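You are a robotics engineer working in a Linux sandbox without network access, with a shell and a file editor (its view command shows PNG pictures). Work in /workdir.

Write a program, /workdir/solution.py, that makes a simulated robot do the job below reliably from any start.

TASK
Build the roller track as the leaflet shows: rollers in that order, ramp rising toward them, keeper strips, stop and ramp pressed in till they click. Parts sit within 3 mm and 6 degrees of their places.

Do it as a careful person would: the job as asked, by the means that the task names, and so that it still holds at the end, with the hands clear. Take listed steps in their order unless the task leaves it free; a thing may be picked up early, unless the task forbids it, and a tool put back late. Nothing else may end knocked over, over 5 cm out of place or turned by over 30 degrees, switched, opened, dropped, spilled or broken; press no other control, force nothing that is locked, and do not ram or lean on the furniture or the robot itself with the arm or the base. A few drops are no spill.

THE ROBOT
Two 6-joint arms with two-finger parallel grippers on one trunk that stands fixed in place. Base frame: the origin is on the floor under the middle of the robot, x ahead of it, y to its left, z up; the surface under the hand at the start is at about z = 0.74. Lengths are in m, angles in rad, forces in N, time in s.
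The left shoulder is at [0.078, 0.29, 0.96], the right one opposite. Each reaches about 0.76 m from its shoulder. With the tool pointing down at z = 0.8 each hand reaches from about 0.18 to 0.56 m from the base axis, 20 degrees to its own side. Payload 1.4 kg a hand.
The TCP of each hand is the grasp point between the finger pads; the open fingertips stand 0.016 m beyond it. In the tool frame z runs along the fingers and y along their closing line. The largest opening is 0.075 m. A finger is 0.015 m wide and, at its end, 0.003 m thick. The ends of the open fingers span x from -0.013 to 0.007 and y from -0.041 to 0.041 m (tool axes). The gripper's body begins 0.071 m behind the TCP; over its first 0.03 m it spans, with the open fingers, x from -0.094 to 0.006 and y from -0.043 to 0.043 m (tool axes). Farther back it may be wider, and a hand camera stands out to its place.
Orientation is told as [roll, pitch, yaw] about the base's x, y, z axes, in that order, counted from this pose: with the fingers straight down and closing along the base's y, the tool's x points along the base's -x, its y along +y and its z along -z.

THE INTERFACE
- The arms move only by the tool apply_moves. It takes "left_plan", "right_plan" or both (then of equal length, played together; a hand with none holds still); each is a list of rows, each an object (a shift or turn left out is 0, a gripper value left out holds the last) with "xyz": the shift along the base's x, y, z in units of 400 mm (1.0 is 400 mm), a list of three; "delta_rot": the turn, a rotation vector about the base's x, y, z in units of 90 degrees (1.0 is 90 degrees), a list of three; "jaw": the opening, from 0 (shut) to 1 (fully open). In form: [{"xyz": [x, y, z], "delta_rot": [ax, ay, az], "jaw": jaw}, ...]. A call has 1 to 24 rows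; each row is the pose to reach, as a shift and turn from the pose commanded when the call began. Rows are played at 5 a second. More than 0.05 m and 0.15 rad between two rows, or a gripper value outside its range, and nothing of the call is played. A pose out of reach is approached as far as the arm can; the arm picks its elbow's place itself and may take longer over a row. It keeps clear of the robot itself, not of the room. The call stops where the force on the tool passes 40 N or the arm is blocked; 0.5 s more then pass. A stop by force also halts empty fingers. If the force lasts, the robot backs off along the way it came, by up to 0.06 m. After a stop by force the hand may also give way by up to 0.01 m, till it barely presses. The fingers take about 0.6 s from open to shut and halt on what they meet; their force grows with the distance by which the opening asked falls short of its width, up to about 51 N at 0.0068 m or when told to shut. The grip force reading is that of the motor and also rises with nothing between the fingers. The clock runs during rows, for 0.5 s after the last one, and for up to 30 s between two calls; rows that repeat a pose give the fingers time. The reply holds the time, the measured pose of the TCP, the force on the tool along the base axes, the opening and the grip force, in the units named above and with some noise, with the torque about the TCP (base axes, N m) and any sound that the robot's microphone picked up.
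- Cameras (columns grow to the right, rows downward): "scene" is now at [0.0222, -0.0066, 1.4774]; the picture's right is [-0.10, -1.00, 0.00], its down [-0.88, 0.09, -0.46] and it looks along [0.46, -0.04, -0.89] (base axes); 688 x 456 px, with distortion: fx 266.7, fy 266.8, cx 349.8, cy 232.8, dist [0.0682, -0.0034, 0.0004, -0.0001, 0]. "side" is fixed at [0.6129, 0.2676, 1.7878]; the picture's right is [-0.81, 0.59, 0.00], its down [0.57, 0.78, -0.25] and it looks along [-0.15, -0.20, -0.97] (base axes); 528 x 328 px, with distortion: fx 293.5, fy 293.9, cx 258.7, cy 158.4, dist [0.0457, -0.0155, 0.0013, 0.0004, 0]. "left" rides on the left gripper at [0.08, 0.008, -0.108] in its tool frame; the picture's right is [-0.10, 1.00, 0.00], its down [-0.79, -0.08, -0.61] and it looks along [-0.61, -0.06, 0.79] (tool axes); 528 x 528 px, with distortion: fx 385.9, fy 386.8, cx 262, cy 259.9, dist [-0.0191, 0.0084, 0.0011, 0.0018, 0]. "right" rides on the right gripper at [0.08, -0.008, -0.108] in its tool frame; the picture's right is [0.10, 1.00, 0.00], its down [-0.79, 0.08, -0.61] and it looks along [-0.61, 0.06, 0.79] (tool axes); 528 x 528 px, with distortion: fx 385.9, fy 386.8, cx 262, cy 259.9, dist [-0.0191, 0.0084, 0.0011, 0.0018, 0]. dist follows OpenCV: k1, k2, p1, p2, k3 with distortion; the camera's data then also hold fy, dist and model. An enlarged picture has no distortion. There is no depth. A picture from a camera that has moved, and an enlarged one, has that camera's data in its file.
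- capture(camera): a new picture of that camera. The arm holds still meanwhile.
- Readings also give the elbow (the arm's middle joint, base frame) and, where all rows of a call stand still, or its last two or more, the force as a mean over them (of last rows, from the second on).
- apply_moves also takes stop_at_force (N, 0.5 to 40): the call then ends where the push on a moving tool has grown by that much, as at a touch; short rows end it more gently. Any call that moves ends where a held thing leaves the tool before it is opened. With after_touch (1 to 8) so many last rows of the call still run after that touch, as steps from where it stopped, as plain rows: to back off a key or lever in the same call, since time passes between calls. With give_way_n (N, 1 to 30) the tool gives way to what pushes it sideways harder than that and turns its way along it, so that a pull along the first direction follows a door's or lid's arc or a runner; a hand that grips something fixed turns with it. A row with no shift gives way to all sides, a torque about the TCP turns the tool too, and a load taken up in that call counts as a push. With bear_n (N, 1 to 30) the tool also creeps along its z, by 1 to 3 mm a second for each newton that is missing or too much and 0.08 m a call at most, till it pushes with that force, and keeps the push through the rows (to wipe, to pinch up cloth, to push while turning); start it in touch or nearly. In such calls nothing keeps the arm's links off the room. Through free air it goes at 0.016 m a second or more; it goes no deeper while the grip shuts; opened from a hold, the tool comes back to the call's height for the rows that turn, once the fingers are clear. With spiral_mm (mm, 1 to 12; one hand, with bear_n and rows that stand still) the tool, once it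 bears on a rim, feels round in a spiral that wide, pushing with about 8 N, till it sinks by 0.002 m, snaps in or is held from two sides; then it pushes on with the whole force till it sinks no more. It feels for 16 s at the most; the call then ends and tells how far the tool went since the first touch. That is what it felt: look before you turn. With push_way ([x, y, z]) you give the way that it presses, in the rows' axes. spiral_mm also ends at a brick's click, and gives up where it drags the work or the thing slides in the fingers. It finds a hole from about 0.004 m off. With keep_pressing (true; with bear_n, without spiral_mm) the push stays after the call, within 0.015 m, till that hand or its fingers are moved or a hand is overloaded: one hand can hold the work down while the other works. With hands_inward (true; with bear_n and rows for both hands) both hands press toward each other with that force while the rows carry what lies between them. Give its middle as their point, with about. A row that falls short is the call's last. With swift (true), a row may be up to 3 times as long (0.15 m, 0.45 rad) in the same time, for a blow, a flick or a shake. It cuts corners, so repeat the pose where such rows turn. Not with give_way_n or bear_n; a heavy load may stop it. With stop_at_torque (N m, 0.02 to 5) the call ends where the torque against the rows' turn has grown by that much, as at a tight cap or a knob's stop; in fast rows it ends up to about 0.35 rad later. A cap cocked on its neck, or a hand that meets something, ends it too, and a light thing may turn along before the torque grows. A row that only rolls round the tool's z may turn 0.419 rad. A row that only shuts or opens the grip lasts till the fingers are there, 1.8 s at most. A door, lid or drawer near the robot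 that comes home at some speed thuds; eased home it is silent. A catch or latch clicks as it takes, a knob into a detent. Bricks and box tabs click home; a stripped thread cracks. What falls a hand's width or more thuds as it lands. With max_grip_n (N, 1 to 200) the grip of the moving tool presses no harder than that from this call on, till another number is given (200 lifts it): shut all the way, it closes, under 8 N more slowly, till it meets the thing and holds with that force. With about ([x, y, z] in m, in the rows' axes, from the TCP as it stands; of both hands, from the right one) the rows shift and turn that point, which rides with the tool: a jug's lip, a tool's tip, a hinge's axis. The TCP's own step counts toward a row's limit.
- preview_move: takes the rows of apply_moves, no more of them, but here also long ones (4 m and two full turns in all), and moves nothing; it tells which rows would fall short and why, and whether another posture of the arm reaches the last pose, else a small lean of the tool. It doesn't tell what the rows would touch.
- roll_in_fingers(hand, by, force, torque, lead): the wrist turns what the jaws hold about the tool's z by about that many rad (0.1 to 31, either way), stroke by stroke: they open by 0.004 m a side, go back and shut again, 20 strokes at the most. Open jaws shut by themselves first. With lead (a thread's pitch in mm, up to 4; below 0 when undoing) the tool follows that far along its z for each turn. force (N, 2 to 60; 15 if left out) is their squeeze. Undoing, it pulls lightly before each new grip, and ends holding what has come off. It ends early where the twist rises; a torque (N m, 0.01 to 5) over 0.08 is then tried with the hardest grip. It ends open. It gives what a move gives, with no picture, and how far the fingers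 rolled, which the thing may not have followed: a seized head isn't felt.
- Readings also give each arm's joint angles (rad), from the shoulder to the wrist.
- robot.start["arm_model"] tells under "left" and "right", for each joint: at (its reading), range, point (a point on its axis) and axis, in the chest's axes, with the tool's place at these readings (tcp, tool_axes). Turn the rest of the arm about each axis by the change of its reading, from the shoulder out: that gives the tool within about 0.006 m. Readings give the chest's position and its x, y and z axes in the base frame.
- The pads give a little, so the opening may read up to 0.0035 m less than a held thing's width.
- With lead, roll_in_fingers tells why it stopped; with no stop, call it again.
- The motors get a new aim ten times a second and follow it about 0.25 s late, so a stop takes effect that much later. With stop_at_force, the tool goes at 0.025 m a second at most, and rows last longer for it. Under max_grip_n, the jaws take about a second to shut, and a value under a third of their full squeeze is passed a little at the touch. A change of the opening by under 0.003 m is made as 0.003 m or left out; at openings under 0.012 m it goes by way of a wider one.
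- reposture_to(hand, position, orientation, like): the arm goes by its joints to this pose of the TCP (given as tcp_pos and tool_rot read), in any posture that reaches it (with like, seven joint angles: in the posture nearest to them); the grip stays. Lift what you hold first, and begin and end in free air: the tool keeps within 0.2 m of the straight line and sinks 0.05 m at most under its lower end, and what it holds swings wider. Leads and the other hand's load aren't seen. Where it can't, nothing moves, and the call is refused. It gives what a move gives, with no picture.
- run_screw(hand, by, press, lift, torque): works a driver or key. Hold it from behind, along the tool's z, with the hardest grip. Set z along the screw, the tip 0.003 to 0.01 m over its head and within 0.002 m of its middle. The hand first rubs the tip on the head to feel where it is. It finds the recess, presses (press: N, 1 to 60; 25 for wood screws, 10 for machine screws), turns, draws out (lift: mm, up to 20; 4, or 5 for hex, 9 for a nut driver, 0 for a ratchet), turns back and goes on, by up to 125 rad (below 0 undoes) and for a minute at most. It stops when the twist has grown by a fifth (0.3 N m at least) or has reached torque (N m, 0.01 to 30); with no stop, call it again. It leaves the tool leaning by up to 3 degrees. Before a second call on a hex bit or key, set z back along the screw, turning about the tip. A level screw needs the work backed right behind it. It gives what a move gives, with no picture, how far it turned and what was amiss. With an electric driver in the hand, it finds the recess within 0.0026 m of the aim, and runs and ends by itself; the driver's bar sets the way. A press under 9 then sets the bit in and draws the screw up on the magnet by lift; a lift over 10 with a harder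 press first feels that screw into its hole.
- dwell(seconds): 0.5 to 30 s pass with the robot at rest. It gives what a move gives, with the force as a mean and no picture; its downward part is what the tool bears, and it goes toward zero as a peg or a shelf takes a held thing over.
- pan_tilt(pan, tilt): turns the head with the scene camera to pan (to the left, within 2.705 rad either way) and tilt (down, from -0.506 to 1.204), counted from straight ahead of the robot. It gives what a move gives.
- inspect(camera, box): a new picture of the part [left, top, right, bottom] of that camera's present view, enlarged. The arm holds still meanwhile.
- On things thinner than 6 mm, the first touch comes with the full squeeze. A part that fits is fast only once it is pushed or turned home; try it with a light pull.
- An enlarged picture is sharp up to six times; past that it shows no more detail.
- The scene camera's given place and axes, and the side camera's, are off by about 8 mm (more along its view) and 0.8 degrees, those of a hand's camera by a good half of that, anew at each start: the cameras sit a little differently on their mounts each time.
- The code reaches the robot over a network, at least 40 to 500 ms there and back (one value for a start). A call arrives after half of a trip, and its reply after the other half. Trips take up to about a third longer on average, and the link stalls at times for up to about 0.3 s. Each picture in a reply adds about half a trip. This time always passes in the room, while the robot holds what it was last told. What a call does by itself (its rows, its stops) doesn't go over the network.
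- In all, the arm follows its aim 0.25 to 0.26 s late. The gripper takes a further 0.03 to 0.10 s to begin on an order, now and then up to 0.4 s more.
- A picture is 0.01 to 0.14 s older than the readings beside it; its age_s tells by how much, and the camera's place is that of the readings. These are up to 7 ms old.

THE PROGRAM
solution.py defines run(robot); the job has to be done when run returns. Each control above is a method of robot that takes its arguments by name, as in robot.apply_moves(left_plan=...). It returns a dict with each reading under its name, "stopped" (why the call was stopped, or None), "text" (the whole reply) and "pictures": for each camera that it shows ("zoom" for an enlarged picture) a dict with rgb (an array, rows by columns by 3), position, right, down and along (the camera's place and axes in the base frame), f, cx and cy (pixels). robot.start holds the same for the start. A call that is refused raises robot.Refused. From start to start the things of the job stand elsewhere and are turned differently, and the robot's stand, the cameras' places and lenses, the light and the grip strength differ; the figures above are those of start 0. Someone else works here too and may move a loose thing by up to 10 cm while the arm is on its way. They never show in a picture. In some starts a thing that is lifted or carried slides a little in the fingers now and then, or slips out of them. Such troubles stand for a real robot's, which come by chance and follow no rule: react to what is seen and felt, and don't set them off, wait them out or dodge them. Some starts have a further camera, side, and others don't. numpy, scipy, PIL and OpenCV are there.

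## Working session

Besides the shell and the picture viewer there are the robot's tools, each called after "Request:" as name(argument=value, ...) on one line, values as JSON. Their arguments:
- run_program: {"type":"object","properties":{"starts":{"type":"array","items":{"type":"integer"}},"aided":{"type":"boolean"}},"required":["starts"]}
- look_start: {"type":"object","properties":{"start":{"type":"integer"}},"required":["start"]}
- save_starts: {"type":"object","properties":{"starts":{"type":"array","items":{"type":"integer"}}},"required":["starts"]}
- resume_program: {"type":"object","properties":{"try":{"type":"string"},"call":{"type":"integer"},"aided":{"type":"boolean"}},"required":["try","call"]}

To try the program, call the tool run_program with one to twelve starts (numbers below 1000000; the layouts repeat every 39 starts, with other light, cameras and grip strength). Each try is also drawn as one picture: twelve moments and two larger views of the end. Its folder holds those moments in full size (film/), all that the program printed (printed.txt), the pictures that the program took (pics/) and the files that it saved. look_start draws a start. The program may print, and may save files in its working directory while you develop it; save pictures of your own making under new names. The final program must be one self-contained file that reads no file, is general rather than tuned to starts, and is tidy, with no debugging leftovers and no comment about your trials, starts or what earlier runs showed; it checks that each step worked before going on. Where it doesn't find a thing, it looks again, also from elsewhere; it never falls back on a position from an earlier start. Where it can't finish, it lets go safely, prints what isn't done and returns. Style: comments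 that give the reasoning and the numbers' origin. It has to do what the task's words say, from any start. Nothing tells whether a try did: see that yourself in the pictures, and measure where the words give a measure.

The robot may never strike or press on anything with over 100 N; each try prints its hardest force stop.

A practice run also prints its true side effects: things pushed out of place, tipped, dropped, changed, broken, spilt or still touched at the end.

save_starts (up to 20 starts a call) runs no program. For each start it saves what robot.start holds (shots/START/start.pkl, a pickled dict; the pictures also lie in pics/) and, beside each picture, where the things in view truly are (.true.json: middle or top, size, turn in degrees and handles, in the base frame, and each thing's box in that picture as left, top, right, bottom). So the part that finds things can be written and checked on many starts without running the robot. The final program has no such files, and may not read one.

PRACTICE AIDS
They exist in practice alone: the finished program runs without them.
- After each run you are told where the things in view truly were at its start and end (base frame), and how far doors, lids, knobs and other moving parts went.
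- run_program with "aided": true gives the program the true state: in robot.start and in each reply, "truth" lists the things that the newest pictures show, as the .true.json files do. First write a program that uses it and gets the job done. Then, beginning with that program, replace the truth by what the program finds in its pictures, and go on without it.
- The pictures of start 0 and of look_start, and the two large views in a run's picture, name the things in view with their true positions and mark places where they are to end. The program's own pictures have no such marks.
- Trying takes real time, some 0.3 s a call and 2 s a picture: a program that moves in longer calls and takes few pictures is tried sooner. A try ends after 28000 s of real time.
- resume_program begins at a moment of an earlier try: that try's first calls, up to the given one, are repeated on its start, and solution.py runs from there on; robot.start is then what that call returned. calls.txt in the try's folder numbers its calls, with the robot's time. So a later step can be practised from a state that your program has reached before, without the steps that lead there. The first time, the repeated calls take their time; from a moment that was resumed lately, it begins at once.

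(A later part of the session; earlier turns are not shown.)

```bash
cd /workdir && cat src/65_plan.py src/15_arm.py
```

```text
# ---------------------------------------------------------------- planning

NEVER = 1000.0
TIP_COSTS = np.array([NEVER, 8, 3, 1.2, 0.5, 0.1, 0])  # by the number of MARGINS kept
BODY_COSTS = np.array([NEVER, NEVER, 8, 4, 1.5, 0.4, 0])
SPARE = 0.008  # the fingers open this much wider than the part
STAND_OFF = 0.09  # from this far back a hand comes to take a part from the other
HAND_HULL = make_gripper(FULL_GAP).hull


def carried(T, P):
    """The points P (n, 3), or a set for each pose, moved by each of the poses T."""
    return P @ T[:, :3, :3].transpose(0, 2, 1) + T[:, None, :3, 3]


def reach_costs(arm, T, gap):
    leeway = arm.leeway(T, np.minimum(gap, FULL_GAP))
    slant = np.arccos(np.clip(-T[..., 2, 2], -1, 1))
    costs = np.where(leeway > 0.06, 3 * np.clip(1 - leeway / 0.3, 0, 1) ** 2 + slant ** 2, NEVER)
    for bad in arm.shunned:
        costs += 3 * (np.linalg.norm((T - bad) * [0.08, 0.08, 0.08, 1], axis=(-2, -1)) < 0.03)
    return costs


def over_mat(T, width):
    """Which of the tool poses keep the hand off the mat."""
    fingers = ONE_FINGER.hull + np.multiply.outer(width / 2, Y)[:, None]
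    P = np.concatenate([fingers, fingers * [1, -1, 1], np.broadcast_to(PALM.hull, (len(T),) + PALM.hull.shape)], 1)
    return (carried(T, P)[..., 2] + np.where(P[..., 2] > -0.012, 1.5, -5) * MM).min(1) > TABLE


def hand_costs(arm, terrain, T, width, spare=SPARE):
    """What it costs the arm to stand at the poses T and to open and shut there."""
    costs = reach_costs(arm, T, width + spare) + NEVER * ~over_mat(T, width + spare)
    tip = np.tile(FINGER_POINTS[:, 2] > -0.012, 2)
    for step in ("body", "open", "shut"):
        i = np.flatnonzero(costs < NEVER)
        room = terrain.room(carried(T[i], BODY_POINTS if step == "body" else finger_points(width[i] + spare * (step == "open"))))
        cost = BODY_COSTS[room] if step == "body" else np.where(tip, TIP_COSTS[room], BODY_COSTS[room]) / 2
        costs[i] += cost.max(1, initial=0) + NEVER * (cost >= NEVER / 2).any(1)
    return costs


FIELD_LOW, FIELD_STEP = np.array([-0.125, -0.09, -0.23]), 0.003


@cache
def hand_field(gap_mm):
    """Distances from a hand, in a grid round it."""
    free = np.ones((88, 61, 93), bool)
    free[tuple(np.round((make_gripper(gap_mm * MM).skin(0.003) - FIELD_LOW) / FIELD_STEP).astype(int).T)] = False
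    return (distance_transform_edt(free) * FIELD_STEP).astype(np.float32)


@cache
def taking_hands(shape):
    """The grasps by which a part can be taken from the other hand, and for each the points of the
    taking hand and of its way in."""
    g = GRASPS[shape]
    takers = np.flatnonzero(g.square & (g.width < 0.02 if shape is STRIP else True))
    P = np.concatenate([finger_points(g.width[takers] + k * SPARE)[:, k::9] for k in (0, 2)], 1)
    P = np.concatenate([P, P[:, P[0, :, 2] > 0] - 0.03 * UP, np.broadcast_to(BODY_POINTS[::4], (len(P),) + BODY_POINTS[::4].shape)], 1)
    return takers, carried(g.at[takers], P).astype(np.float32)


@cache
def meeting_costs(shape, held, width):
    """What each of those grasps costs while the first hand holds the part. held: that tool pose, flattened."""
    field, back = hand_field(round((width + SPARE) / MM)), inv(np.reshape(held, (4, 4)))
    at = taking_hands(shape)[1] @ (back[:3, :3].T / FIELD_STEP).astype(np.float32)
    at = (at + ((back[:3, 3] - FIELD_LOW) / FIELD_STEP + 0.5).astype(np.float32)).astype(np.int32)
    room = field.ravel()[np.ravel_multi_index(np.moveaxis(at, -1, 0), field.shape, mode="clip")].min(1)
    return np.where(room > 0.008, 2 * np.clip(1 - room / 0.025, 0, 1), NEVER)


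def meeting_places(kind):
    """Poses in which one hand can offer a part to the other, well above the bench."""
    tips = [(pitch, roll) for pitch in (0, -22, 22) for roll in (-45, 45, -20, 20, -70, 70)] + [(0, 0)]
    for x, yaws in ((0.32, (0, 25, -25, 70, -70)), (0.39, (0, 45, -45, 90))):
        for yaw in yaws:
            for pitch, roll in tips:
                for spin in range(0, 360, 180 if kind is KEEPER else 90):
                    R = rot_z(yaw * DEG) @ rot_y(pitch * DEG) @ rot_x(roll * DEG) @ rot_z(spin * DEG)
                    yield pose(R, [x, 0, TABLE + 0.12 + 0.07 * abs(np.sin(pitch * DEG))] - R @ kind.middle)


def fingertips_on(arm, spot, leans=(0, 20, 30, 40, 48, -20, -35, -48)):
    """Tool poses that put the lowest corner of the shut fingertips on the spot, or their flat ends if upright."""
    away, tips = heading(spot - arm.shoulder[:3, 3]), ONE_FINGER.hull[ONE_FINGER.hull[:, 2] > 0]
    tips = np.vstack([tips, tips * [1, -1, 1]])
    turns = [rot_z(away + side * DEG) @ rot_y(-lean * DEG) @ rot_z(spin * DEG) @ DOWN
             for lean in leans for side in (0, 25, -25, 60, -60)[:5 if lean else 1] for spin in range(0, 360, 30)]
    return np.array([pose(R, spot - R @ tips[tips @ R[2] < (tips @ R[2]).min() + 0.5 * MM].mean(0)) for R in turns])


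def trailed(kind, T, spot, pull):
    """The poses through which a part at T goes when pulled at a spot. A strip's far end follows like a trailer."""
    poses = []
    tail = apply(T, [-0.095 * np.sign((spot - T[:3, 3]) @ T[:3, 0]), 0, 0.013])
    for step in np.linspace(0, 1, 7)[1:]:
        there = spot + step * pull
        turn = wrap(heading(tail - there) - heading(tail - spot)) if kind is KEEPER else 0.0
        poses.append(shift(*there) @ pose(rot_z(turn)) @ shift(*-spot) @ T)
    return np.array(poses)


class Dragging:
    """Plans how to pull a part, with the shut fingertips pressed on it, to where a hand can take it."""

    PULLS = [length * rot_z(a)[0] for length in (0.025, 0.045, 0.07, 0.1) for a in np.arange(16) * np.pi / 8]

    def __init__(self, bench, part):
        self.bench, self.part, self.grasps = bench, part, GRASPS[part.shape]
        self.rest, g = bench.terrain(part), self.grasps
        # The grasps that keep clear of the mat do so wherever the part is pulled.
        usable = np.flatnonzero(over_mat(part.T @ g.at, g.span + SPARE))
        self.usable = usable[np.argsort(g.cost[usable])][::1 + len(usable) // 400]
        self.good = self.usable[g.cost[self.usable] < g.cost[self.usable].min() + 4]

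    def spots(self, T):
        """Where the part can be pressed on: a strip near its ends, the others in the middle."""
        kind, top = self.part.kind, raise_to(np.zeros(GRID, np.float32), self.part.shape, T)
        spots = apply(T, [(-0.085, 0, 0.013), (0.085, 0, 0.013)] if kind is KEEPER else [kind.middle])
        return np.c_[spots[:, :2], top[cell(spots)]]

    def pulls(self, T, spot):
        """The pulls that run into nothing, each with the pose after it. The part may come off what it lies on."""
        skin = self.part.kind.skin[::4]
        rubbing, on_mat = (self.rest.room(apply(T, skin)) < 3).sum(), self.bench.mat[cell(apply(T, skin))].mean()
        for pull in self.PULLS:
            poses = trailed(self.part.kind, T, spot, pull)
            P = carried(poses, skin)
            if (self.rest.room(P) < 3).sum(1).max() <= rubbing and self.bench.mat[cell(P[-1])].mean() >= min(on_mat, 0.9):
                yield pull, poses[-1]

    def lack(self, T):
        """How far the good grasps are from being within reach; it shows the way when one pull isn't enough."""
        return min(np.maximum(0.25 - arm.leeway(T @ self.grasps.at[self.good], self.grasps.span[self.good]), 0).min() for arm in self.bench.arms)

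    def taking_cost(self, T):
        g, i = self.grasps, self.usable
        return min((g.cost[i] + hand_costs(arm, self.rest, T @ g.at[i], g.span[i])).min() for arm in self.bench.arms)

    def hands(self, spot):
        """For each arm that can put its fingertips on the spot: its best tool poses, and their costs."""
        for arm in self.bench.arms:
            tools = fingertips_on(arm, spot)
            costs = self.hand_costs(arm, tools)
            best = np.argsort(costs)[:min(24, (costs < NEVER).sum())]
            if len(best):
                yield arm, tools[best], costs[best]

    def hand_costs(self, arm, tools):
        return hand_costs(arm, self.rest, shift(0, 0, 0.004) @ tools, np.zeros(len(tools)), 0)

    def ways(self, T):
        """All that a hand can do with the part at T: its cost, and arm, tool pose, pull and the part's pose after it."""
        for spot in self.spots(T):
            hands = list(self.hands(spot))
            for pull, end in self.pulls(T, spot) if hands else ():
                costs = [(own + self.hand_costs(arm, shift(*pull) @ tools), arm, tools) for arm, tools, own in hands]
                cost, arm, tools = min(costs, key=lambda c: c[0].min())
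                # Going back to where it has lain before leads nowhere.
                again = any(far < 0.015 and turn < 5 * DEG for far, turn in (apart(end, was) for was in self.part.trail))
                if cost.min() < NEVER:
                    yield 2 + 0.4 * cost.min() + 10 * norm(pull) + 20 * again, (arm, tools[cost.argmin()], pull, end)

    def best(self):
        """The first of the pulls, four at most, that end with the part easiest to take."""
        if self.part.kind.round and self.part.middle[2] > TABLE + 0.021:
            raise Trouble("a roller in its cradle can't be taken")
        starts, best = [(0.0, self.part.T, None)], (NEVER, None)
        for depth in range(4):
            ends = [(spent + cost, way[3], first or way) for spent, T, first in starts for cost, way in self.ways(T)]
            ends.sort(key=lambda end: end[0] + 30 * self.lack(end[1]))
            for spent, T, first in ends[:20] + ends[20::1 + len(ends) // 25]:
                best = min(best, (spent + self.taking_cost(T), first), key=lambda b: b[0])
            note(" drag depth", depth, len(ends), "%.1f" % best[0])
            if best[0] < 14 + 8 * depth:
                break
            starts = []
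            for end in ends:
                if len(starts) < 5 and all(np.dot(apart(end[1], other[1]), (1, 0.1)) > 0.04 + 0.02 * depth for other in starts):
                    starts.append(end)
        if best[1] is None:
            raise Trouble(f"no hand reaches the {self.part.kind.name}")
        return best[1]


def goal_costs(arm, terrain, T, width):
    """From an upright hand the camera sees best whether a part lies over its place."""
    return hand_costs(arm, terrain, T, width, SPARE / 2) + 8 * (1 + T[:, 2, 2])


def rough_costs(bench, kind, parts, seats):
    """What it costs to bring each of the parts to each of the seats, with no other part in the way."""
    g, terrain = GRASPS[kind.shape], bench.terrain(*bench.parts)
    goals = [bench.channel.T @ moved(seat, FITS[kind.shape].drop * UP) for seat in seats]
    takes = np.array([[hand_costs(arm, terrain, p.T @ g.at, g.span) + g.cost + 1 for arm in bench.arms] for p in parts])
    puts = np.array([[np.min([goal_costs(arm, terrain, T @ twin @ g.held, g.width) for twin in kind.twins], axis=0)
                      for arm in bench.arms] for T in goals])
    straight = (takes[:, None] + puts).min((2, 3))
    passed = (takes.min(2)[:, None] + puts.min(2)[:, ::-1]).min(2) + (NEVER if kind.round else 8)
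    there = [[p.lies_at(bench.channel.T @ seat) for seat in seats] for p in parts]
    return np.where(there, 0.0, np.minimum(np.minimum(straight, passed), 30.0))


class Plan:
    """The cheapest ways to get a part to one of its goals: straight, by setting it down and taking
    it anew, or from hand to hand. A stop on the way is (what, the part's pose there, cost)."""

    def __init__(self, bench, part, seat):
        self.bench, self.arms, self.part, self.seat = bench, bench.arms, part, seat
        self.grasps, self.terrain = GRASPS[part.shape], bench.terrain(part)
        goal = bench.channel.T @ moved(seat, FITS[part.shape].drop * UP)
        self.stops = [("goal", goal @ twin, 0.0) for twin in part.kind.twins]
        self.takers = self.onward = None

    def widen(self):
        """Takes in the stops on the way, for up to two changes of grip."""
        g, kind = self.grasps, self.part.kind
        self.stops += [("rest", T, 5.0) for T in self.bench.resting_places(self.part, self.terrain)]
        if not kind.round:
            self.stops += [("air", T, 5.0) for T in meeting_places(kind)]
        self.takers = i = taking_hands(self.part.shape)[0]
        # For each arm, stop and taking grasp: the cost from there on.
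        self.onward = np.full((2, len(self.stops), len(i)), NEVER)
        there = [self.stop_costs(k, g.held[i], g.width[i]) for k in (0, 1)]
        for _ in range(2):
            self.onward = np.array([c + g.cost[i] + self.to_go(k, g.held[i], g.width[i], c).min(0) for k, c in enumerate(there)])

    def stop_costs(self, k, held, widths):
        """What it costs arm k to stand at each stop, with each of these grasps."""
        arm, rows = self.arms[k], []
        for what, T, cost in self.stops:
            tools = T @ held
            if what == "air":
                wrist = carried(tools, -WRIST_TO_TCP[None])[:, 0] - apply(T, self.part.kind.middle)
                low = carried(tools, HAND_HULL)[..., 2].min(1) < TABLE + 0.07
                costs = reach_costs(arm, tools, widths + 3 * SPARE) + NEVER * (low | (wrist[:, 1] * SIDE[arm.hand] < 0.02))
                i = np.flatnonzero(costs < NEVER)
                costs[i] += NEVER * (arm.leeway(tools[i] @ shift(0, 0, -STAND_OFF), widths[i] + 3 * SPARE) < 0)
                rows.append(cost / 2 + costs)
            elif what == "rest":
                rows.append(cost / 2 + hand_costs(arm, self.terrain, tools, widths, SPARE / 2))
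            else:
                rows.append(goal_costs(arm, self.terrain, tools, widths))
        return np.array(rows)

    def to_go(self, k, held, widths, there=None):
        """For each stop and each of these grasps of arm k, the cost of all that remains if that stop is next."""
        total = self.stop_costs(k, held, widths) if there is None else there.copy()
        if self.stops[-1][0] == "air":
            meet = np.array([meeting_costs(self.part.shape, tuple(T.ravel()), w) for T, w in zip(held, widths)])
        for s, (what, _, _) in enumerate(self.stops):
            if what == "rest":
                total[s] += self.onward[:, s].min()
            elif what == "air":
                good = self.onward[1 - k, s] < NEVER
                total[s] += (meet[:, good] + self.onward[1 - k, s, good]).min(1, initial=NEVER)
        return total

    def first_step(self):
        """From where the part lies: the cost of the whole way, the arm that takes it, and the grasp."""
        g, best = self.grasps, (NEVER, None, None)
        for k, arm in enumerate(self.arms):
            costs = hand_costs(arm, self.terrain, self.part.T @ g.at, g.span) + g.cost
            i = np.argsort(costs)[:min((costs < NEVER).sum(), 250)]
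            if len(i):
                costs = costs[i] + self.to_go(k, g.held[i], g.width[i]).min(0)
                best = min(best, (costs.min(), arm, i[costs.argmin()]), key=lambda b: b[0])
        if best[0] > 6 and self.onward is None:  # a stop on the way costs that much at least
            self.widen()
            return self.first_step()
        return best

    def next_stop(self, arm):
        """For the part as the arm now holds it: what comes next (None: nothing will do), the part's pose
        there, and the other hand's grasp."""
        # Fingers that hold a roller too deep land on the walls, and it drops the last bit.
        k, held = self.arms.index(arm), inv(arm.grip) @ shift(0, 0, -0.003 * self.part.kind.round)
        total = self.to_go(k, held[None], np.array([arm.width]))[:, 0]
        if total.min() > 8 and self.onward is None:
            self.widen()
            return self.next_stop(arm)
        what, T, _ = self.stops[total.argmin()]
        note("next", what, "cost %.1f" % total.min(), np.round(T[:3, 3], 3))
        if total.min() >= NEVER or what != "air":
            return what if total.min() < NEVER else None, T, None
        costs = meeting_costs(self.part.shape, tuple(held.ravel()), arm.width) + self.onward[1 - k, total.argmin()]
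        return what, T, self.takers[costs.argmin()]

# ---------------------------------------------------------------- the arm's geometry

# Ranges, and the joints' places at zero angles (from robot.start["arm_model"]; the same for both
# arms but mirrored).
Q_LOW = np.array([-2.583, -1.535, 0.035, -1.535, 0.035, -2.059])
Q_HIGH = np.array([3.019, 2.059, 3.054, 1.535, 3.106, 2.059])
UPPER_ARM, FOREARM, WRIST_LINK = 0.264, float(np.hypot(0.06, 0.245)), 0.074
WRIST_TO_TCP = np.array([0.044, 0.0, 0.1663])  # tool axes
LEAST_BEND = 0.12  # the elbow is never straightened further; that costs 1 mm of reach
WORKING_BEND = 0.38  # with the elbow straighter than this the readings stray by up to a centimetre


def chain(hand, q):
    """Tool pose, and a point on and the direction of each joint's axis, at joint angles q."""
    s = SIDE[hand]
    points = np.array([[0.06, 0.3 * s, 0.96], [0.08, 0.3 * s, 0.96], [0.08, 0.3 * s, 1.224],
                       [0.02, 0.3 * s, 1.469], [0.02, 0.3 * s, 1.543], [0.02, 0.3 * s, 1.543]])
    axes = np.array([[0, 0, -s], [0, 1, 0], [0, 1, 0], [0, 1, 0], [-s, 0, 0], [0, 1, 0]], float)
    T = np.eye(4)
    for i in range(6):
        R = rot(axes[i] * q[i])
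        T = T @ pose(R, points[i] - R @ points[i])
        points[i], axes[i] = apply(T, points[i]), T[:3, :3] @ axes[i]
    return T @ pose([[1, 0, 0], [0, 0, -s], [0, s, 0]], [0.064, 0.1337 * s, 1.543]), points, axes


def joint_angles(hand, T):
    """Joint angles for the tool poses T (..., 4, 4), elbow up, and how far the arm could still stretch."""
    s = SIDE[hand]
    R = T[..., :3, :3]
    W = T[..., :3, 3] - R @ WRIST_TO_TCP - [0.06, 0.3 * s, 0.96]
    swing = np.arctan2(W[..., 1], W[..., 0])
    c, n = np.cos(swing)[..., None], np.sin(swing)[..., None]
    outward, sideways, upward = c * R[..., 0, :] + n * R[..., 1, :], c * R[..., 1, :] - n * R[..., 0, :], R[..., 2, :]
    q5 = np.arccos(np.clip(-s * sideways[..., 2], -1, 1))
    pitch = np.arctan2(outward[..., 2], upward[..., 2]) % (2 * np.pi)
    out = np.hypot(W[..., 0], W[..., 1]) - 0.02 - WRIST_LINK * np.sin(pitch)
    high = W[..., 2] - WRIST_LINK * np.cos(pitch)
    span = np.hypot(out, high)
    bend = np.arccos(np.clip((span ** 2 - UPPER_ARM ** 2 - FOREARM ** 2) / (2 * UPPER_ARM * FOREARM), -1, np.cos(LEAST_BEND)))
    q2 = np.arctan2(out, high) - np.arctan2(FOREARM * np.sin(bend), UPPER_ARM + FOREARM * np.cos(bend))
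    q3 = bend + np.arctan2(0.06, 0.245)
    across = np.cos(pitch)[..., None] * outward - np.sin(pitch)[..., None] * upward
    q6 = s * np.arctan2(across[..., 1], across[..., 0])
    return np.stack([-s * swing, q2, q3, pitch - q2 - q3, q5, q6], -1), UPPER_ARM + FOREARM - MM - span


def tool_poses(hand, q):
    """The tool poses for many sets of joint angles q (..., 6)."""
    s, flat = SIDE[hand], q.reshape(-1, 6)
    leans = np.cumsum(flat[:, 1:4], axis=1) - [0, np.arctan2(0.06, 0.245), 0]
    out, high = 0.02 + np.sin(leans) @ (UPPER_ARM, FOREARM, WRIST_LINK), np.cos(leans) @ (UPPER_ARM, FOREARM, WRIST_LINK)
    T = np.tile(np.eye(4), (len(flat), 1, 1))
    T[:, :3, :3] = (Rotation.from_euler("ZYX", np.c_[-s * flat[:, 0], leans[:, 2], -s * flat[:, 4]]).as_matrix()
                    @ Rotation.from_rotvec(np.outer(flat[:, 5], [0, 1, 0])).as_matrix() @ [[1, 0, 0], [0, 0, -s], [0, s, 0]])
    T[:, :3, 3] = np.c_[0.06 + out * np.cos(flat[:, 0]), s * (0.3 - out * np.sin(flat[:, 0])), 0.96 + high] + T[:, :3, :3] @ WRIST_TO_TCP
    return T.reshape(q.shape[:-1] + (4, 4))


# The shut hand as balls (tool axes: x, y, z, radius; and the side on which each moves as the fingers open):
# fingertips, the fingers' roots, the body's corners, camera and wrist.
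HAND_BALLS = np.array([(x, side * y, z, radius, side * opens) for side in (1, -1) for x, y, z, radius, opens in (
    (0, 0, 10, 7, 1), (0, 12, -55, 12, 1), (-45, 12, -50, 12, 1), (-85, 12, -55, 13, 1), (0, 32, -78, 13, 0), (-85, 32, -78, 13, 0))]
    + [(90, 0, -120, 28, 0), (-44, 0, -166, 40, 0)]) * [MM, MM, MM, MM, 0.5]
DECK = np.array([0.163, 0.47, 0.865])  # the robot refuses to move a hand in here: x, y and z of the corner


def body_room(hand, T, q, gap):
    """How far hands at the poses T (joint angles q) stay from the deck, the head's post and the own upper arm."""
    balls = HAND_BALLS[:, :3] + np.multiply.outer(gap, np.outer(HAND_BALLS[:, 4], [0, 1, 0]))
    P = balls @ np.swapaxes(T[..., :3, :3], -1, -2) + T[..., None, :3, 3]
    swing, lean = -SIDE[hand] * q[..., :1], q[..., 1:2]
    outward = np.stack([np.cos(swing), np.sin(swing), 0 * swing], -1)
    along = outward * np.sin(lean)[..., None] + UP * np.cos(lean)[..., None]
    off = P - [0.06, 0.3 * SIDE[hand], 0.96] - 0.02 * outward
    off -= along * np.clip((off * along).sum(-1, keepdims=True), -0.03, UPPER_ARM)
    room = np.min([np.linalg.norm(off, axis=-1) - 0.045, np.hypot(P[..., 0], P[..., 1]) - 0.06,
                   np.max([P[..., 0] - DECK[0], np.abs(P[..., 1]) - DECK[1], P[..., 2] - DECK[2]], axis=0)], axis=0)
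    return (room - HAND_BALLS[:, 3]).min(-1)


def gravity_torques(hand, q):
    """The joints' loads (N m) under guessed link masses; only their trend with posture matters."""
    T, P, A = chain(hand, q)
    masses = np.array([0, 1.2, 1.0, 0.4, 0.35, 0.8])
    centres = np.vstack([P[0], (P[1:4] + P[2:5]) / 2, P[4], apply(T, [-0.03, 0, -0.09])])
    return np.array([np.cross(masses[i:] @ (centres[i:] - P[i]), -9.81 * UP) @ A[i] for i in range(6)])
```

```bash
cd /workdir && cat src/55_arm.py src/75_sight.py
```

```text
# ---------------------------------------------------------------- an arm

# The hand cameras as the pictures' data place them on the tool.
MOUNTS = {"left": pose(rot([-0.4963, -0.5476, 1.6021]), [0.08, 0.0077, -0.107]),
          "right": pose(rot([-0.5335, -0.4839, 1.4159]), [0.08, -0.0079, -0.1075])}
# What may be off between readings and truth, as standard deviations: the shoulder's place and
# turn, the joints' zeros, their give under load (rad per N m, about GIVE), the camera's mount.
GIVE = np.array([0, 0.001, 0.002, 0.01, 0.015, 0.005])
ARM_DOUBT = np.r_[np.array([12, 8, 6]) * MM, np.array([0.8, 1.2, 0.8]) * DEG, np.array([0.7, 1.3, 1.3, 3.5, 2, 2.5]) * DEG,
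                  0.5 * GIVE + 0.0007, np.array([2.3, 2.3, 5.4]) * MM, [0.45 * DEG] * 3]
LAG = np.array([0.005, 0.012, 0.010, 0.007, 0.007, 0.007])  # rad by which friction holds each joint back
STIFFNESS = np.array([78, 76, 72, 13, 10, 10])  # N m for each rad between aim and reading, from the force readings
RUN_UP = 0.025  # a fine move ends by sinking this far
ROUND_TIP = np.array([[0.02, 0, TIP], [-0.02, 0, TIP], [0, 0.02, TIP], [0, -0.02, TIP]])


class Trouble(Exception):
    """A step didn't go as planned."""


class Link:
    """The robot, and its newest readings."""

    def __init__(self, robot):
        self.robot, self.last = robot, robot.start
        self.snaps, self.popped = 0, False  # parts heard going home, and coming out again

    def call(self, control, **arguments):
        try:
            self.last = getattr(self.robot, control)(**arguments)
        except self.robot.Refused as refusal:
            raise Trouble(refusal) from refusal
        heard = " ".join(line for line in self.last["text"].splitlines() if "heard" in line)
        self.snaps += "snap" in heard or "click" in heard
        self.popped |= "pop" in heard
        return self.last

    def picture(self, camera, rows=None):
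        data = self.robot.capture(camera=camera)["pictures"][camera]
        return Picture({**data, "rgb": data["rgb"][:rows]})

    def enlarged(self, camera, part):
        return Picture(self.robot.inspect(camera=camera, box=[int(b) for b in part])["pictures"]["zoom"])


class Arm:
    """Poses named T are true ones, in the frame of the survey; q and aim are as the robot counts them."""

    def __init__(self, link, hand):
        self.link, self.hand = link, hand
        self.aim = self.reading
        self.fault = np.zeros(len(ARM_DOUBT))
        self.doubt = np.diag(ARM_DOUBT ** 2)
        self.lag, self.side, self.runs = LAG.copy(), np.ones(6), 0  # of the approaches at the present place
        self.retreat = None  # the way out, while the hand is at the other one
        self.shunned = []  # poses at which something went wrong
        self.adrift = False  # a stop has reset the aim, to a pose that is only roughly known
        self.shoulder = shift(0.06, 0.3 * SIDE[hand], 0.96)
        self.held = self.width = None  # the part in the fingers, and its width there
        self.grip = self.meant = None  # its pose in the tool's frame: as last seen, and as it was meant

    def read(self, name):
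        return np.array(self.link.last[f"{self.hand}_{name}"], float)

    @property
    def reading(self):
        roll, pitch, yaw = self.read("tool_rot")
        return pose(rot_z(yaw) @ rot_y(pitch) @ rot_x(roll) @ DOWN, self.read("tcp_pos"))

    @property
    def q(self):
        return joint_angles(self.hand, self.reading)[0]

    @property
    def gap(self):
        return float(self.read("finger_gap"))

    @property
    def base(self):
        return self.shoulder @ motion(self.fault[:6]) @ inv(self.shoulder)

    @property
    def mount(self):
        return MOUNTS[self.hand] @ motion(self.fault[18:])

    @property
    def T(self):
        return self.tool_at(self.q)

    def bend(self, q):
        """By how much the links' angles differ from the motors'."""
        return self.fault[6:12] + (GIVE + self.fault[12:18]) * gravity_torques(self.hand, q)

    def tool_at(self, q):
        return self.base @ chain(self.hand, q + self.bend(q))[0]

    def angles_for(self, T):
        links = joint_angles(self.hand, inv(self.base) @ T)[0]
        return links - self.bend(links - self.bend(links))

    def leeway(self, T, gap=FULL_GAP):
        """How far (rad) the poses T (..., 4, 4) keep the arm from its joints' ends, from full stretch
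        and from the robot's body; 0.1 m counts as 1 rad there."""
        shape, T = T.shape[:-2], T.reshape(-1, 4, 4)
        links, slack = joint_angles(self.hand, inv(self.base) @ T)
        q = links - self.bend(np.array([0, 1.0, 1.0, 0.9, 1.57, 0]))
        straight = np.minimum(q[:, 2], links[:, 2]) - np.arctan2(0.06, 0.245) - WORKING_BEND
        leeway = np.minimum(np.minimum(q - Q_LOW, Q_HIGH - q).min(1), np.where(straight > 0, straight, 4 * (slack - 0.008)))
        # The body must be clear of the hand where it truly is, and where the robot takes it to be.
        i = np.flatnonzero((T[:, 0, 3] < 0.4) & (leeway > -0.2))
        if len(i):
            rooms = [body_room(self.hand, at, q[i], np.broadcast_to(gap, len(T))[i]) for at in (T[i], tool_poses(self.hand, q[i]))]
            leeway[i] = np.minimum(leeway[i], 10 * (np.minimum(rooms[0] + 0.004, rooms[1]) - 0.003))
        return leeway.reshape(shape)

    def camera_slopes(self, q):
        """The camera's pose, and its small motions (own frame) by each fault and by each joint."""
        T, P, A = chain(self.hand, q + self.bend(q))
        camera = T @ self.mount
        joints = adjoint(inv(camera)) @ np.vstack([np.cross(P, A).T, A.T])
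        camera = self.base @ camera
        base = adjoint(inv(camera) @ self.base @ self.shoulder)
        return camera, np.hstack([base, joints, joints * gravity_torques(self.hand, q), np.eye(6)]), joints

    def look(self, rows=None):
        """A picture of the hand's camera, placed by the arm's model."""
        pic = self.link.picture(self.hand, rows)
        pic.at = self.T @ self.mount
        return pic

    def within_reach(self, T):
        """The pose near T that keeps each joint off its ends; a row out of reach would cut the call short."""
        return chain(self.hand, np.clip(joint_angles(self.hand, T)[0], Q_LOW + 0.02, Q_HIGH - 0.02))[0]

    def play(self, aims, jaw=None, may_stop=False, **options):
        """Goes through the aims, with rows put in where two lie too far apart for one step."""
        aims, rows = [self.within_reach(T) for T in aims], []
        for a, b in zip([self.aim] + aims, aims):
            far, turn = apart(a, b)
            n = int(max(far / 0.04, turn / 0.13)) + 1
            rows += [self.within_reach(blend(a, b, (i + 1) / n)) for i in range(n)]
        while rows:
            now, rows = rows[:20], rows[20:]
            plan = [{"xyz": list((T - self.aim)[:3, 3] / 0.4),
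                     "delta_rot": list(log_rot(T[:3, :3] @ self.aim[:3, :3].T) / (np.pi / 2))} for T in now]
            if jaw is not None:
                for row in plan:
                    row["jaw"] = float(np.clip(jaw / FULL_GAP, 0, 1))
            reply = self.link.call("apply_moves", **{self.hand + "_plan": plan}, **options)
            self.aim = now[-1]
            if reply["stopped"] or "out of reach" in reply["text"]:
                self.aim, self.adrift = self.reading, True
                if not may_stop:
                    raise Trouble(reply["stopped"] or "a pose is out of reach")
                break

    def regain_aim(self):
        """Rows count from the commanded pose, which a stop leaves unknown; this control sets it outright."""
        here = self.reading
        self.link.call("reposture_to", hand=self.hand, position=list(self.read("tcp_pos")),
                       orientation=list(self.read("tool_rot")), like=list(self.read("joint angles")))
        note(" regained", mmdeg(inv(here) @ self.reading))
        self.aim, self.adrift = here, False

    def aim_for(self, T, lead=0.0):
        return chain(self.hand, self.angles_for(T) + lead)[0]

    def fingers(self, gap, **options):
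        self.play([self.aim] * 2, gap, **options)

    def nudge(self, d, steps=1, **options):
        """A straight move from the present aim."""
        self.play([moved(self.aim, np.multiply(d, (i + 1) / steps)) for i in range(steps)], **options)

    def way_to(self, goal, bulge):
        """Poses from here to the goal: the wrist swings round the shoulder, and its joints turn evenly."""
        ends = [inv(self.base) @ T for T in (self.T, goal)]
        wrists = [apply(T, -WRIST_TO_TCP) - self.shoulder[:3, 3] for T in ends]
        a, b = [np.r_[norm(w[:2]), heading(w), w[2], joint_angles(self.hand, T)[0]] for w, T in zip(wrists, ends)]
        n = int(max((apart(*ends)[0] + 2 * bulge) / 0.025, np.abs(b - a).max() / 0.08)) + 1
        way = []
        for t in np.linspace(0, 1, n + 1):
            out, swing, high, *q = a + (b - a) * t
            R, more = chain(self.hand, q)[0][:3, :3], bulge * np.sin(np.pi * t) ** 0.6
            wrist = self.shoulder[:3, 3] + rot_z(swing) @ [out + more, 0, high + more / 2]
            way.append(self.base @ pose(R, wrist + R @ WRIST_TO_TCP))
        return way

    def travel(self, goal, terrain, clear=0.015, jaw=None):
        """Goes to the goal, no higher than keeps the hand and its load clear of everything."""
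        gap = self.gap if jaw is None else jaw
        points = hand_points(max(self.gap, gap))[::2]
        if self.held:
            points = np.vstack([points, apply(self.grip, self.held.kind.skin[::3])])
        ways, clear = [], clear + 0.01 * self.adrift
        for bulge in (0, 0.04, 0.08, 0.13):
            way = self.way_to(goal, bulge)
            heights = np.array([T[2, 3] + max(0.0, terrain.shortfall(apply(T, points)) + clear) for T in way])
            heights = np.max([np.pad(heights, 2, "edge")[k:k + len(way)] for k in range(5)], axis=0)
            heights = np.minimum(np.maximum.accumulate(heights), np.maximum.accumulate(heights[::-1])[::-1])
            way = [moved(T, (z - T[2, 3]) * UP) for T, z in zip(way, heights)]
            leeway = self.leeway(np.array(way[1:]), gap)
            ways.append((np.maximum(0.1 - leeway, 0).sum() + bulge, leeway.min(), way))
            if leeway.min() > 0.1:
                break
        _, leeway, way = min(ways, key=lambda w: w[0])
        if leeway < -0.15:
            raise Trouble("no way within reach")
        # The arm cuts corners, so it rests a row at the top of the lift and before sinking.
        aims = [self.aim_for(T) for T in way[:1] + way + way[-1:] + [goal]]
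        self.lag, self.runs = np.clip(0.5 * (self.lag + LAG), 0, 2 * LAG), 0
        self.play(aims[:2])
        self.play(aims[2:], jaw)

    def miss(self, T, points, back=UP):
        """How far the worst of these points of the tool is off; along `back` it matters less."""
        miss = apply(T, points) - apply(self.T, points)
        return float(np.linalg.norm(miss - 0.6 * np.outer(miss @ back, back), axis=1).max())

    def approach(self, T, back=UP, run=RUN_UP):
        """Friction and play leave each joint on the side it came from. So every joint comes from
        a set side, and the last stretch is straight, against `back`."""
        q, before = self.angles_for(T), self.angles_for(moved(T, run * back))
        self.side = np.where(q - before < -0.002, -1, 1)
        swing = before - self.side * np.maximum(4 * LAG - np.abs(q - before), 0)
        way = [before, swing, swing, (swing + before) / 2, before]
        way += [self.angles_for(moved(T, d * back)) for d in np.linspace(run, 0, int(run / 0.006) + 1)[1:]] + [q]
        self.play([chain(self.hand, a + self.side * self.lag)[0] for a in way])

    def learn(self, T):
        """Takes in what the last approach missed. The arm lands 0.4 mm off by chance, so the misses are averaged."""
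        if self.adrift:
            self.aim, self.adrift = chain(self.hand, self.q + self.side * self.lag)[0], False
        else:
            self.runs += 1
            self.lag = self.lag + self.side * (self.angles_for(T) - self.q) / min(self.runs + 0.4, 4)

    def settle(self, T, within=0.001, points=ROUND_TIP, back=UP, tries=5):
        """Brings these points of the tool to where they lie with the tool at T."""
        for attempt in range(tries):
            self.approach(T, back)
            done = self.miss(T, points, back) < within * (1 + 0.15 * attempt) and not self.adrift
            self.learn(T)
            if done:
                break
        note("  settle", self.hand, attempt, np.round((T - self.T)[:3, 3] * 1e3, 1), "%.2f" % (apart(T, self.T)[1] / DEG))

    def trace(self, way, **options):
        """Goes on from the first of these poses, which the arm has approached, through the others.
        A joint that turns back has to take up its friction from the other side."""
        q = np.array([self.angles_for(T) for T in way])
        leads = self.side * (self.lag - 1.6 * LAG * (self.side * np.diff(q, axis=0) < 0))
        aims = [chain(self.hand, a)[0] for a in q[1:] + leads]
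        self.play(aims + aims[-1:], **options)

    def glide(self, start, end, step=0.006, **options):
        n = int(apart(start, end)[0] / step) + 1
        self.trace([blend(start, end, i / n) for i in range(n + 1)], **options)

    def bear(self, q, forces):
        """With the fingertips resting on something at the joint angles q, presses with these forces in turn.
        A plain lower aim would push sideways too, since the joints aren't equally soft."""
        T, points, axes = chain(self.hand, q)
        levers = np.cross(axes, apply(T, TIP * UP) - points)
        torques = np.array(forces) @ levers.T
        angles = q + torques * (1 / STIFFNESS + GIVE) + np.clip(torques / STIFFNESS, -LAG, LAG)
        self.play([chain(self.hand, a)[0] for a in [*angles, angles[-1]]], may_stop=True)


# ---------------------------------------------------------------- close looks with a hand's camera

def other_stances(part):
    """The other ways to lie that would cover about the same patch of mat."""
    kind, T = part.kind, part.T
    level = T[:3, np.argmin(np.abs(T[2, :3]))]
    frame = pose(rot_z(heading(level)), part.middle)
    P = apply(inv(frame) @ T, part.shape.hull)
    found = [T]
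    for rest in kind.rests:
        for quarter in range(4):
            R = pose(rot_z(quarter * np.pi / 2)) @ rest
            S = frame @ shift(*(P.min(0) + P.max(0))[:2] / 2, P[:, 2].min()) @ R
            alike = np.abs(np.ptp(apply(R, part.shape.hull), axis=0) - np.ptp(P, axis=0))[:2].max() < 0.013
            if alike and all(apart(S, other @ twin)[1] > 30 * DEG for other in found for twin in kind.twins):
                found.append(S)
    return [] if kind.round else found[1:]


class Sight:
    """A picture of a hand's camera, and what can be measured in it."""

    def __init__(self, bench, arm):
        self.bench, self.arm, self.pic = bench, arm, arm.look()
        self.tool = arm.T
        other = bench.other(arm)
        self.hands = [own_hand(arm), (make_gripper(other.gap), inv(self.pic.at) @ other.T, 3 * MM)]

    def hiders(self, *without):
        things = self.bench.things + [self.arm.held] * (self.arm.held is not None)
        return self.hands + hiders_in(self.pic, [t for t in things if t not in without])

    def spill(self, part, T):
        """The share of the part's colour round it that it leaves unexplained; that shows up a fit on the wrong edges."""
        paint = part.kind.paints[0]
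        if paint in ("white", "black"):  # too much else has these
            return 0.0
        own, others = np.zeros((2, *self.pic.rgb.shape[:2]), np.uint8)
        for t in self.bench.things:
            if t is not part and paint in t.kind.paints:
                silhouette(self.pic, t.shape, t.T, others)
        far = cv2.distanceTransform(1 - silhouette(self.pic, part.shape, T, own), cv2.DIST_L2, 3)
        far = far[self.pic.paint(paint) & (cv2.dilate(others, disc(13)) == 0) & (far < 25)]
        return (far > 3.5).sum() / max(len(far), 1)  # px; blur spreads colour that far

    def fit(self, part, T, spread):
        """The part's pose near T, and how well that explains the picture."""
        pic, hiders, best = self.pic, self.hiders(part), (T, -1.0)
        for xi in search(pic, part.shape, inv(pic.at) @ T, spread, hiders, 4):
            fit = refine(pic, part.shape, inv(pic.at) @ T, spread, xi, hiders)
            # From near by the edges tell more than the colour, which the hand's shadow changes.
            score = fit.share * (0.3 + 0.7 * painted(pic, part.kind, fit.T, hiders)[0]) - 0.002 * fit.strain
            score = score * min(1.0, fit.seen / 150) - self.spill(part, pic.at @ fit.T)
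            best = max(best, (pic.at @ fit.T, score), key=lambda f: f[1])
        return best

    def near(self, part, T, shifts, turns):
        """A fit whose leeway is given in mm and degrees; for a strip along it, across it and upward."""
        axes = rot_z(heading(T[:3, 0])) if part.kind is KEEPER else np.eye(3)
        return self.fit(part, T, play(part.kind, T, np.multiply(shifts, MM), np.multiply(turns, DEG), axes))

    def loose(self, part):
        """Sets a lying part's pose right; tells whether it was found."""
        # Each fit with the lead that it needs over the plainest one.
        fits = [(self.near(part, T, (3, 3, 0.9), (1.5, 1.5, 3)), 0.04 * (T is not part.T))
                for T in [part.T] + other_stances(part)]
        if part.kind is KEEPER:  # slid along its length, it matches all but its ends
            fits.append((self.near(part, part.T, (25, 2, 0.9), (1.5, 0.7, 1.5)), 0.04))
        if max(score for (_, score), _ in fits) < 0.7:
            fits.append((self.near(part, part.T, (7, 7, 6), (8, 8, 8)), 0.1))
        (T, score), _ = max(fits, key=lambda f: f[0][1] - f[1])
        if part.kind is KEEPER and abs(T[2, 2]) < 0.5:  # its roll shows poorly, so the plain one is preferred
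            roll = np.arcsin(KEEPER.rests[1][2, 2]) - np.arcsin(T[2, 2])
            flat = T @ pose(None, part.kind.middle) @ pose(rot_x(-roll * np.sign(T[2, 1]))) @ pose(None, -part.kind.middle)
            fits.append((self.near(part, flat, (3, 3, 0.9), (0.3, 0.7, 1.5)), -0.08))
            (T, score), _ = max(fits, key=lambda f: f[0][1] - f[1])
        note(" loose", part.kind.name, np.round([f[0][1] for f in fits], 2), mmdeg(T @ inv(part.T) @ pose(None, part.middle))[3:], np.round((apply(T, part.kind.middle) - part.middle) * 1e3, 1), "up %.1f" % (np.arcsin(T[2, 2]) / DEG))
        keep("loose", self.pic, self.arm, items=[(part.kind.name, T)])
        if score > 0.4:
            part.T = T
        return score > 0.4

    def sits(self, part, seat):
        """Whether a part lies in its seat, the right way round; it may still stand a little proud."""
        there = Thing(part.kind, self.bench.channel.T @ (shift(*seat[:3, 3]) if part.kind.round else seat))
        fits = [self.near(part, T, (1.2, 1.2, 1), (1, 1, 0.7)) for T in [there.T] + other_stances(there)]
        note(" sits", part.kind.name, np.round([f[1] for f in fits], 2), mmdeg(inv(there.T) @ fits[0][0]))
        keep("sits", self.pic, self.arm, items=[(part.kind.name, fits[0][0])])
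        return there.lies_at(fits[0][0]) and fits[0][1] > max(0.45, max(score for _, score in fits) - 0.06)

    def offered(self, part):
        """The same for a part in the other hand. Its distance is better known from the arms than from the picture."""
        T, score = self.fit(part, part.T, play(part.kind, part.T, [0.002, 0.002, 0.0005], 1.5 * DEG, self.tool[:3, :3]))
        note(" offered %.2f" % score, mmdeg(pose(self.tool[:3, :3].T) @ shift(*-part.middle) @ T @ inv(part.T) @ pose(self.tool[:3, :3], part.middle)))
        keep("offered", self.pic, self.arm, items=[(part.kind.name, T)])
        if score > 0.3:
            part.T = T
        return score > 0.3

    def in_fingers(self, grip, shifts, turns, roll):
        """A fit of the held part whose leeway is given in mm and degrees, in the tool's axes."""
        part, T, pivot = self.arm.held, self.tool @ grip, apply(self.tool, [0, 0, 0.01])
        spread = play(part.kind, T, np.multiply(shifts, MM), np.multiply(turns, DEG), self.tool[:3, :3], pivot)
        return self.fit(part, T, np.c_[spread, play(part.kind, T, 0, roll * DEG, T[:3, :3], pivot)[:, 3]])

    def held(self):
        """Measures how the part sits in the fingers. It can slide and swing between the pads; only a strip
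        can also roll out of their plane."""
        arm, part, pad = self.arm, self.arm.held, shift(0, 0, 0.01)
        slid = arm.grip @ inv(arm.meant)
        last = pose(rot_y(log_rot(slid[:3, :3])[1]), slid[:3, 3] * [1, 0, 1]) @ arm.meant
        tight, slipped = ((1.2, 0.15, 1), (0.2, 0.8, 0.2)), ((8, 0.2, 4), (0.3, 10, 0.3))
        # Each guess with its leeway, and the lead that it needs over the plainest one. A small part shows
        # its swing poorly, so the grip that was meant stands unless the picture is clearly against it.
        guesses, roll, poor = [(arm.meant, tight, 0), (last, tight, 0.05), (last, slipped, 0.13)], 0, 0.45
        if part.kind is KEEPER:
            grips, roll, poor = [last], 4 * (abs(last[1, 1]) < 0.7), 0.65  # it rolls if held by its edges
            if not roll and arm.gap > arm.width - 0.0005:  # flat, the pads would give 1 mm
                head = shift(0, 0, 0.035)
                grips, roll = [last @ head @ pose(rot_x(a * DEG)) @ inv(head) for a in (-10, 10)], 3
            guesses = [(grip, *rest) for rest in ((((1.5, 0.15, 1), (0.2, 2, 0.2)), 0), (slipped, 0.04)) for grip in grips]
        fits = [(self.in_fingers(grip, *leeway, roll), lead) for grip, leeway, lead in guesses]
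        if max(score for (_, score), _ in fits) < poor:
            fits.append((self.in_fingers(arm.grip, (4, 2, 4), (10, 8, 8), roll), guesses[-1][2] + 0.04))
        (T, score), _ = max(fits, key=lambda f: f[0][1] - f[1])
        T = T if score > 0.33 else None
        note(" held", "%.2f" % score, "gap %.1f" % (arm.gap * 1e3), T is not None and mmdeg(inv(pad) @ inv(self.tool) @ T @ inv(arm.grip) @ pad))
        keep("held", self.pic, self.arm, items=[(part.kind.name, T if T is not None else self.tool @ arm.grip)])
        if T is not None:
            arm.grip = inv(self.tool) @ T
        part.T = self.tool @ arm.grip
        return T is not None

    def channel(self, seat):
        """Where a seat in the channel lies as this arm sees it, or None; the channel's pose follows."""
        channel = self.bench.channel
        T = channel.T
        spread = play(TRACK, T, [0.002, 0.002, 0.001], np.array([0.3, 0.3, 0.5]) * DEG, pivot=(T @ seat)[:3, 3])
        fit = fit_shape(self.pic, self.bench.assembly, inv(self.pic.at) @ T, spread, self.hiders(channel, *self.bench.seated))
        T, score = self.pic.at @ fit.T, fit.share - 0.002 * fit.strain
        note(" channel", "%.2f" % score, mmdeg(inv(channel.T @ shift(*seat[:3, 3])) @ T @ shift(*seat[:3, 3])))
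        LOG[-1].setdefault("items", []).append(("channel", T))
        if score < 0.5:
            return None
        R, p = rot_z(heading(T[:3, 0])), (T @ seat)[:3, 3]
        self.bench.move_channel(pose(R, [*(p - R @ seat[:3, 3])[:2], TABLE]))
        return T @ seat
```

```bash
cd /workdir && grep -n -m3 -B12 -A3 "would meet" runs/035_start9/notes.txt | cut -c1-420; echo ------; grep -n -m1 -B8 -A1 "would meet" runs/035_start36/notes.txt | cut -c1-420; echo -----; grep -n -m1 -B8 -A6 "would meet" runs/035_start13/notes.txt | cut -c1-420; cat dev/t_meet.py
```

```text
363-to right w13 tip[-52   0  30] dir[ 0.17 -0.   -0.98] lean0
364-  settle left 0 [ 0.5 -1.   3.3] 0.43
365- held 0.85 gap 12.2 [ 0.8 -0.  -0.4  0.  -2.3  0. ]
366-   #83 held call 550
367-  settle right 0 [ 0.4 -0.7  1. ] 0.13
368- held 0.83 gap 12.2 [ 0.8  0.  -0.3  0.  -1.5 -0.1]
369-   #84 held call 555
370- offered 0.76 [-0.4  1.4 -0.1 -2.  -0.8  0.3]
371-   #85 offered call 556
372-  settle right 0 [-0.7 -0.4 -0.7] 0.33
373- in [-1.5 -1.9  0.8]
374- gap 11.8 of 13.2 force 58
375:   >> 561 apply_moves left hand out of reach, approached as far as the arm can: row 2 (row 2: the arm would meet the other arm; short by 0.015 m and 0.0 rad)
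376-TROUBLE a pose is out of reach
377:   >> 562 apply_moves left hand out of reach, approached as far as the arm can: row 1 (row 1: the arm would meet the other arm; short by 0.01 m and 0.0 rad)
378-TROUBLE a pose is out of reach
379:   >> 563 apply_moves left hand out of reach, approached as far as the arm can: row 1 (row 1: the arm would meet the other arm; short by 0.01 m and 0.0 rad)
380-TROUBLE a pose is out of reach
381-   >> 564 apply_moves left hand out of reach, approached as far as the arm can: row 1 (row 1: the arm would meet the other arm; short by 0.01 m and 0.0 rad)
382-TROUBLE a pose is out of reach
------
497-  settle right 0 [-0.3  0.5  1.1] 0.13
498- held 0.87 gap 11.9 [ 0.6  0.1  0.1  0.1 -2.3 -0.1]
499-   #107 held call 661
500- offered 0.75 [-1.3  2.1 -0.1 -0.7  1.   0. ]
501-   #108 offered call 662
502-  settle right 1 [ 0.8  0.6 -0.1] 0.37
503- in [-0.1 -1.2  0. ]
504- gap 11.9 of 13.2 force 57
505:   >> 668 apply_moves left hand out of reach, approached as far as the arm can: row 1 (row 1: the arm would meet the other arm; short by 0.016 m and 0.0 rad)
506-TROUBLE a pose is out of reach
-----
315- gap 12.4 of 13.2 force 58
316- held 0.77 gap 12.4 [-0.4  0.6 -2.7 -4.5 -0.6  0.6]
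317-   #69 held call 449
318-next air cost 14.4 [0.32  0.    0.841]
319-to right w13 tip[-52   0  30] dir[ 0.5  -0.   -0.87] lean0
320-  settle left 0 [ 0.1 -0.4  2.9] 0.44
321- held 0.70 gap 12.2 [ 0.6 -0.7 -0.3  4.3  5.  -0.7]
322-   #70 held call 453
323:   >> 457 apply_moves right hand out of reach, approached as far as the arm can: row 9 (row 9: the arm would meet the other arm; short by 0.007 m and 0.0 rad)
324-TROUBLE a pose is out of reach
325- regained [ 0.1  0.6  0.3 -0.   0.1 -0. ]
326- channel again [0.7  0.7  0.53 0.54] [-0.4  1.1  0.  -0.   0.   0.1]
327- review [('blu*', 0.93), ('red*', 0.89), ('red*', 0.84), ('whi*', 0.95), ('whi*', 0.95), ('whi*', 0.95), ('whi*', 0.94), ('whi*', 0.92), ('kee*', 0.52), ('kee*', 0.85), ('kee', 0.86), ('kee', 0.83), ('sto', 0.78), ('ram', 0.84)]
328-   #71 view call 474
329-next air cost 14.5 [0.326 0.002 0.842]
exec(open('/workdir/dev/at.py').read())
import re
def balls(T,gap): return apply(T,HAND_BALLS[:,:3]+gap*np.outer(HAND_BALLS[:,4],[0,1,0]))
for d in sys.argv[1:]:
    N=open(d+'/notes.txt').read().split('\n'); L=logof(d)[0]
    for i,l in enumerate(L):
        if l['tag']!='offered': continue
        b,_=at(d,i); t=b.arms[HANDS.index(l['hand'])]; g=b.other(t)
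        k=next(j for j,n in enumerate(N) if n.startswith('   #%d '%i)); after=' '.join(N[k:k+6]); bad='other arm' in after
        T=t.T@shift(0,0,.04); Tr=chain(t.hand,t.angles_for(T))[0]; out=[]
        for A,B in ((T,g.T),(Tr,g.reading)):
            D=np.linalg.norm(balls(A,t.gap-.024)[:,None]-balls(B,g.gap+.016),axis=2)-HAND_BALLS[:,3][:,None]-HAND_BALLS[:,3]
            P=apply(inv(B)@A,make_gripper(t.gap-.024).skin(.004)); out.append('%3.0f %s hull %3.0f'%(D.min()*1e3,np.unravel_index(D.argmin(),D.shape),make_gripper(g.gap+.016).gap(P).min()*1e3))
        print(d[5:],i,g.held.kind.name[:4],'BAD' if bad else 'ok ','true',out[0].replace('np.int64',''),'read',out[1].replace('np.int64',''),'rel',np.round((inv(g.reading)@Tr)[:3,3]*1e3),np.round((inv(g.reading)@Tr)[:3,2],1))
```

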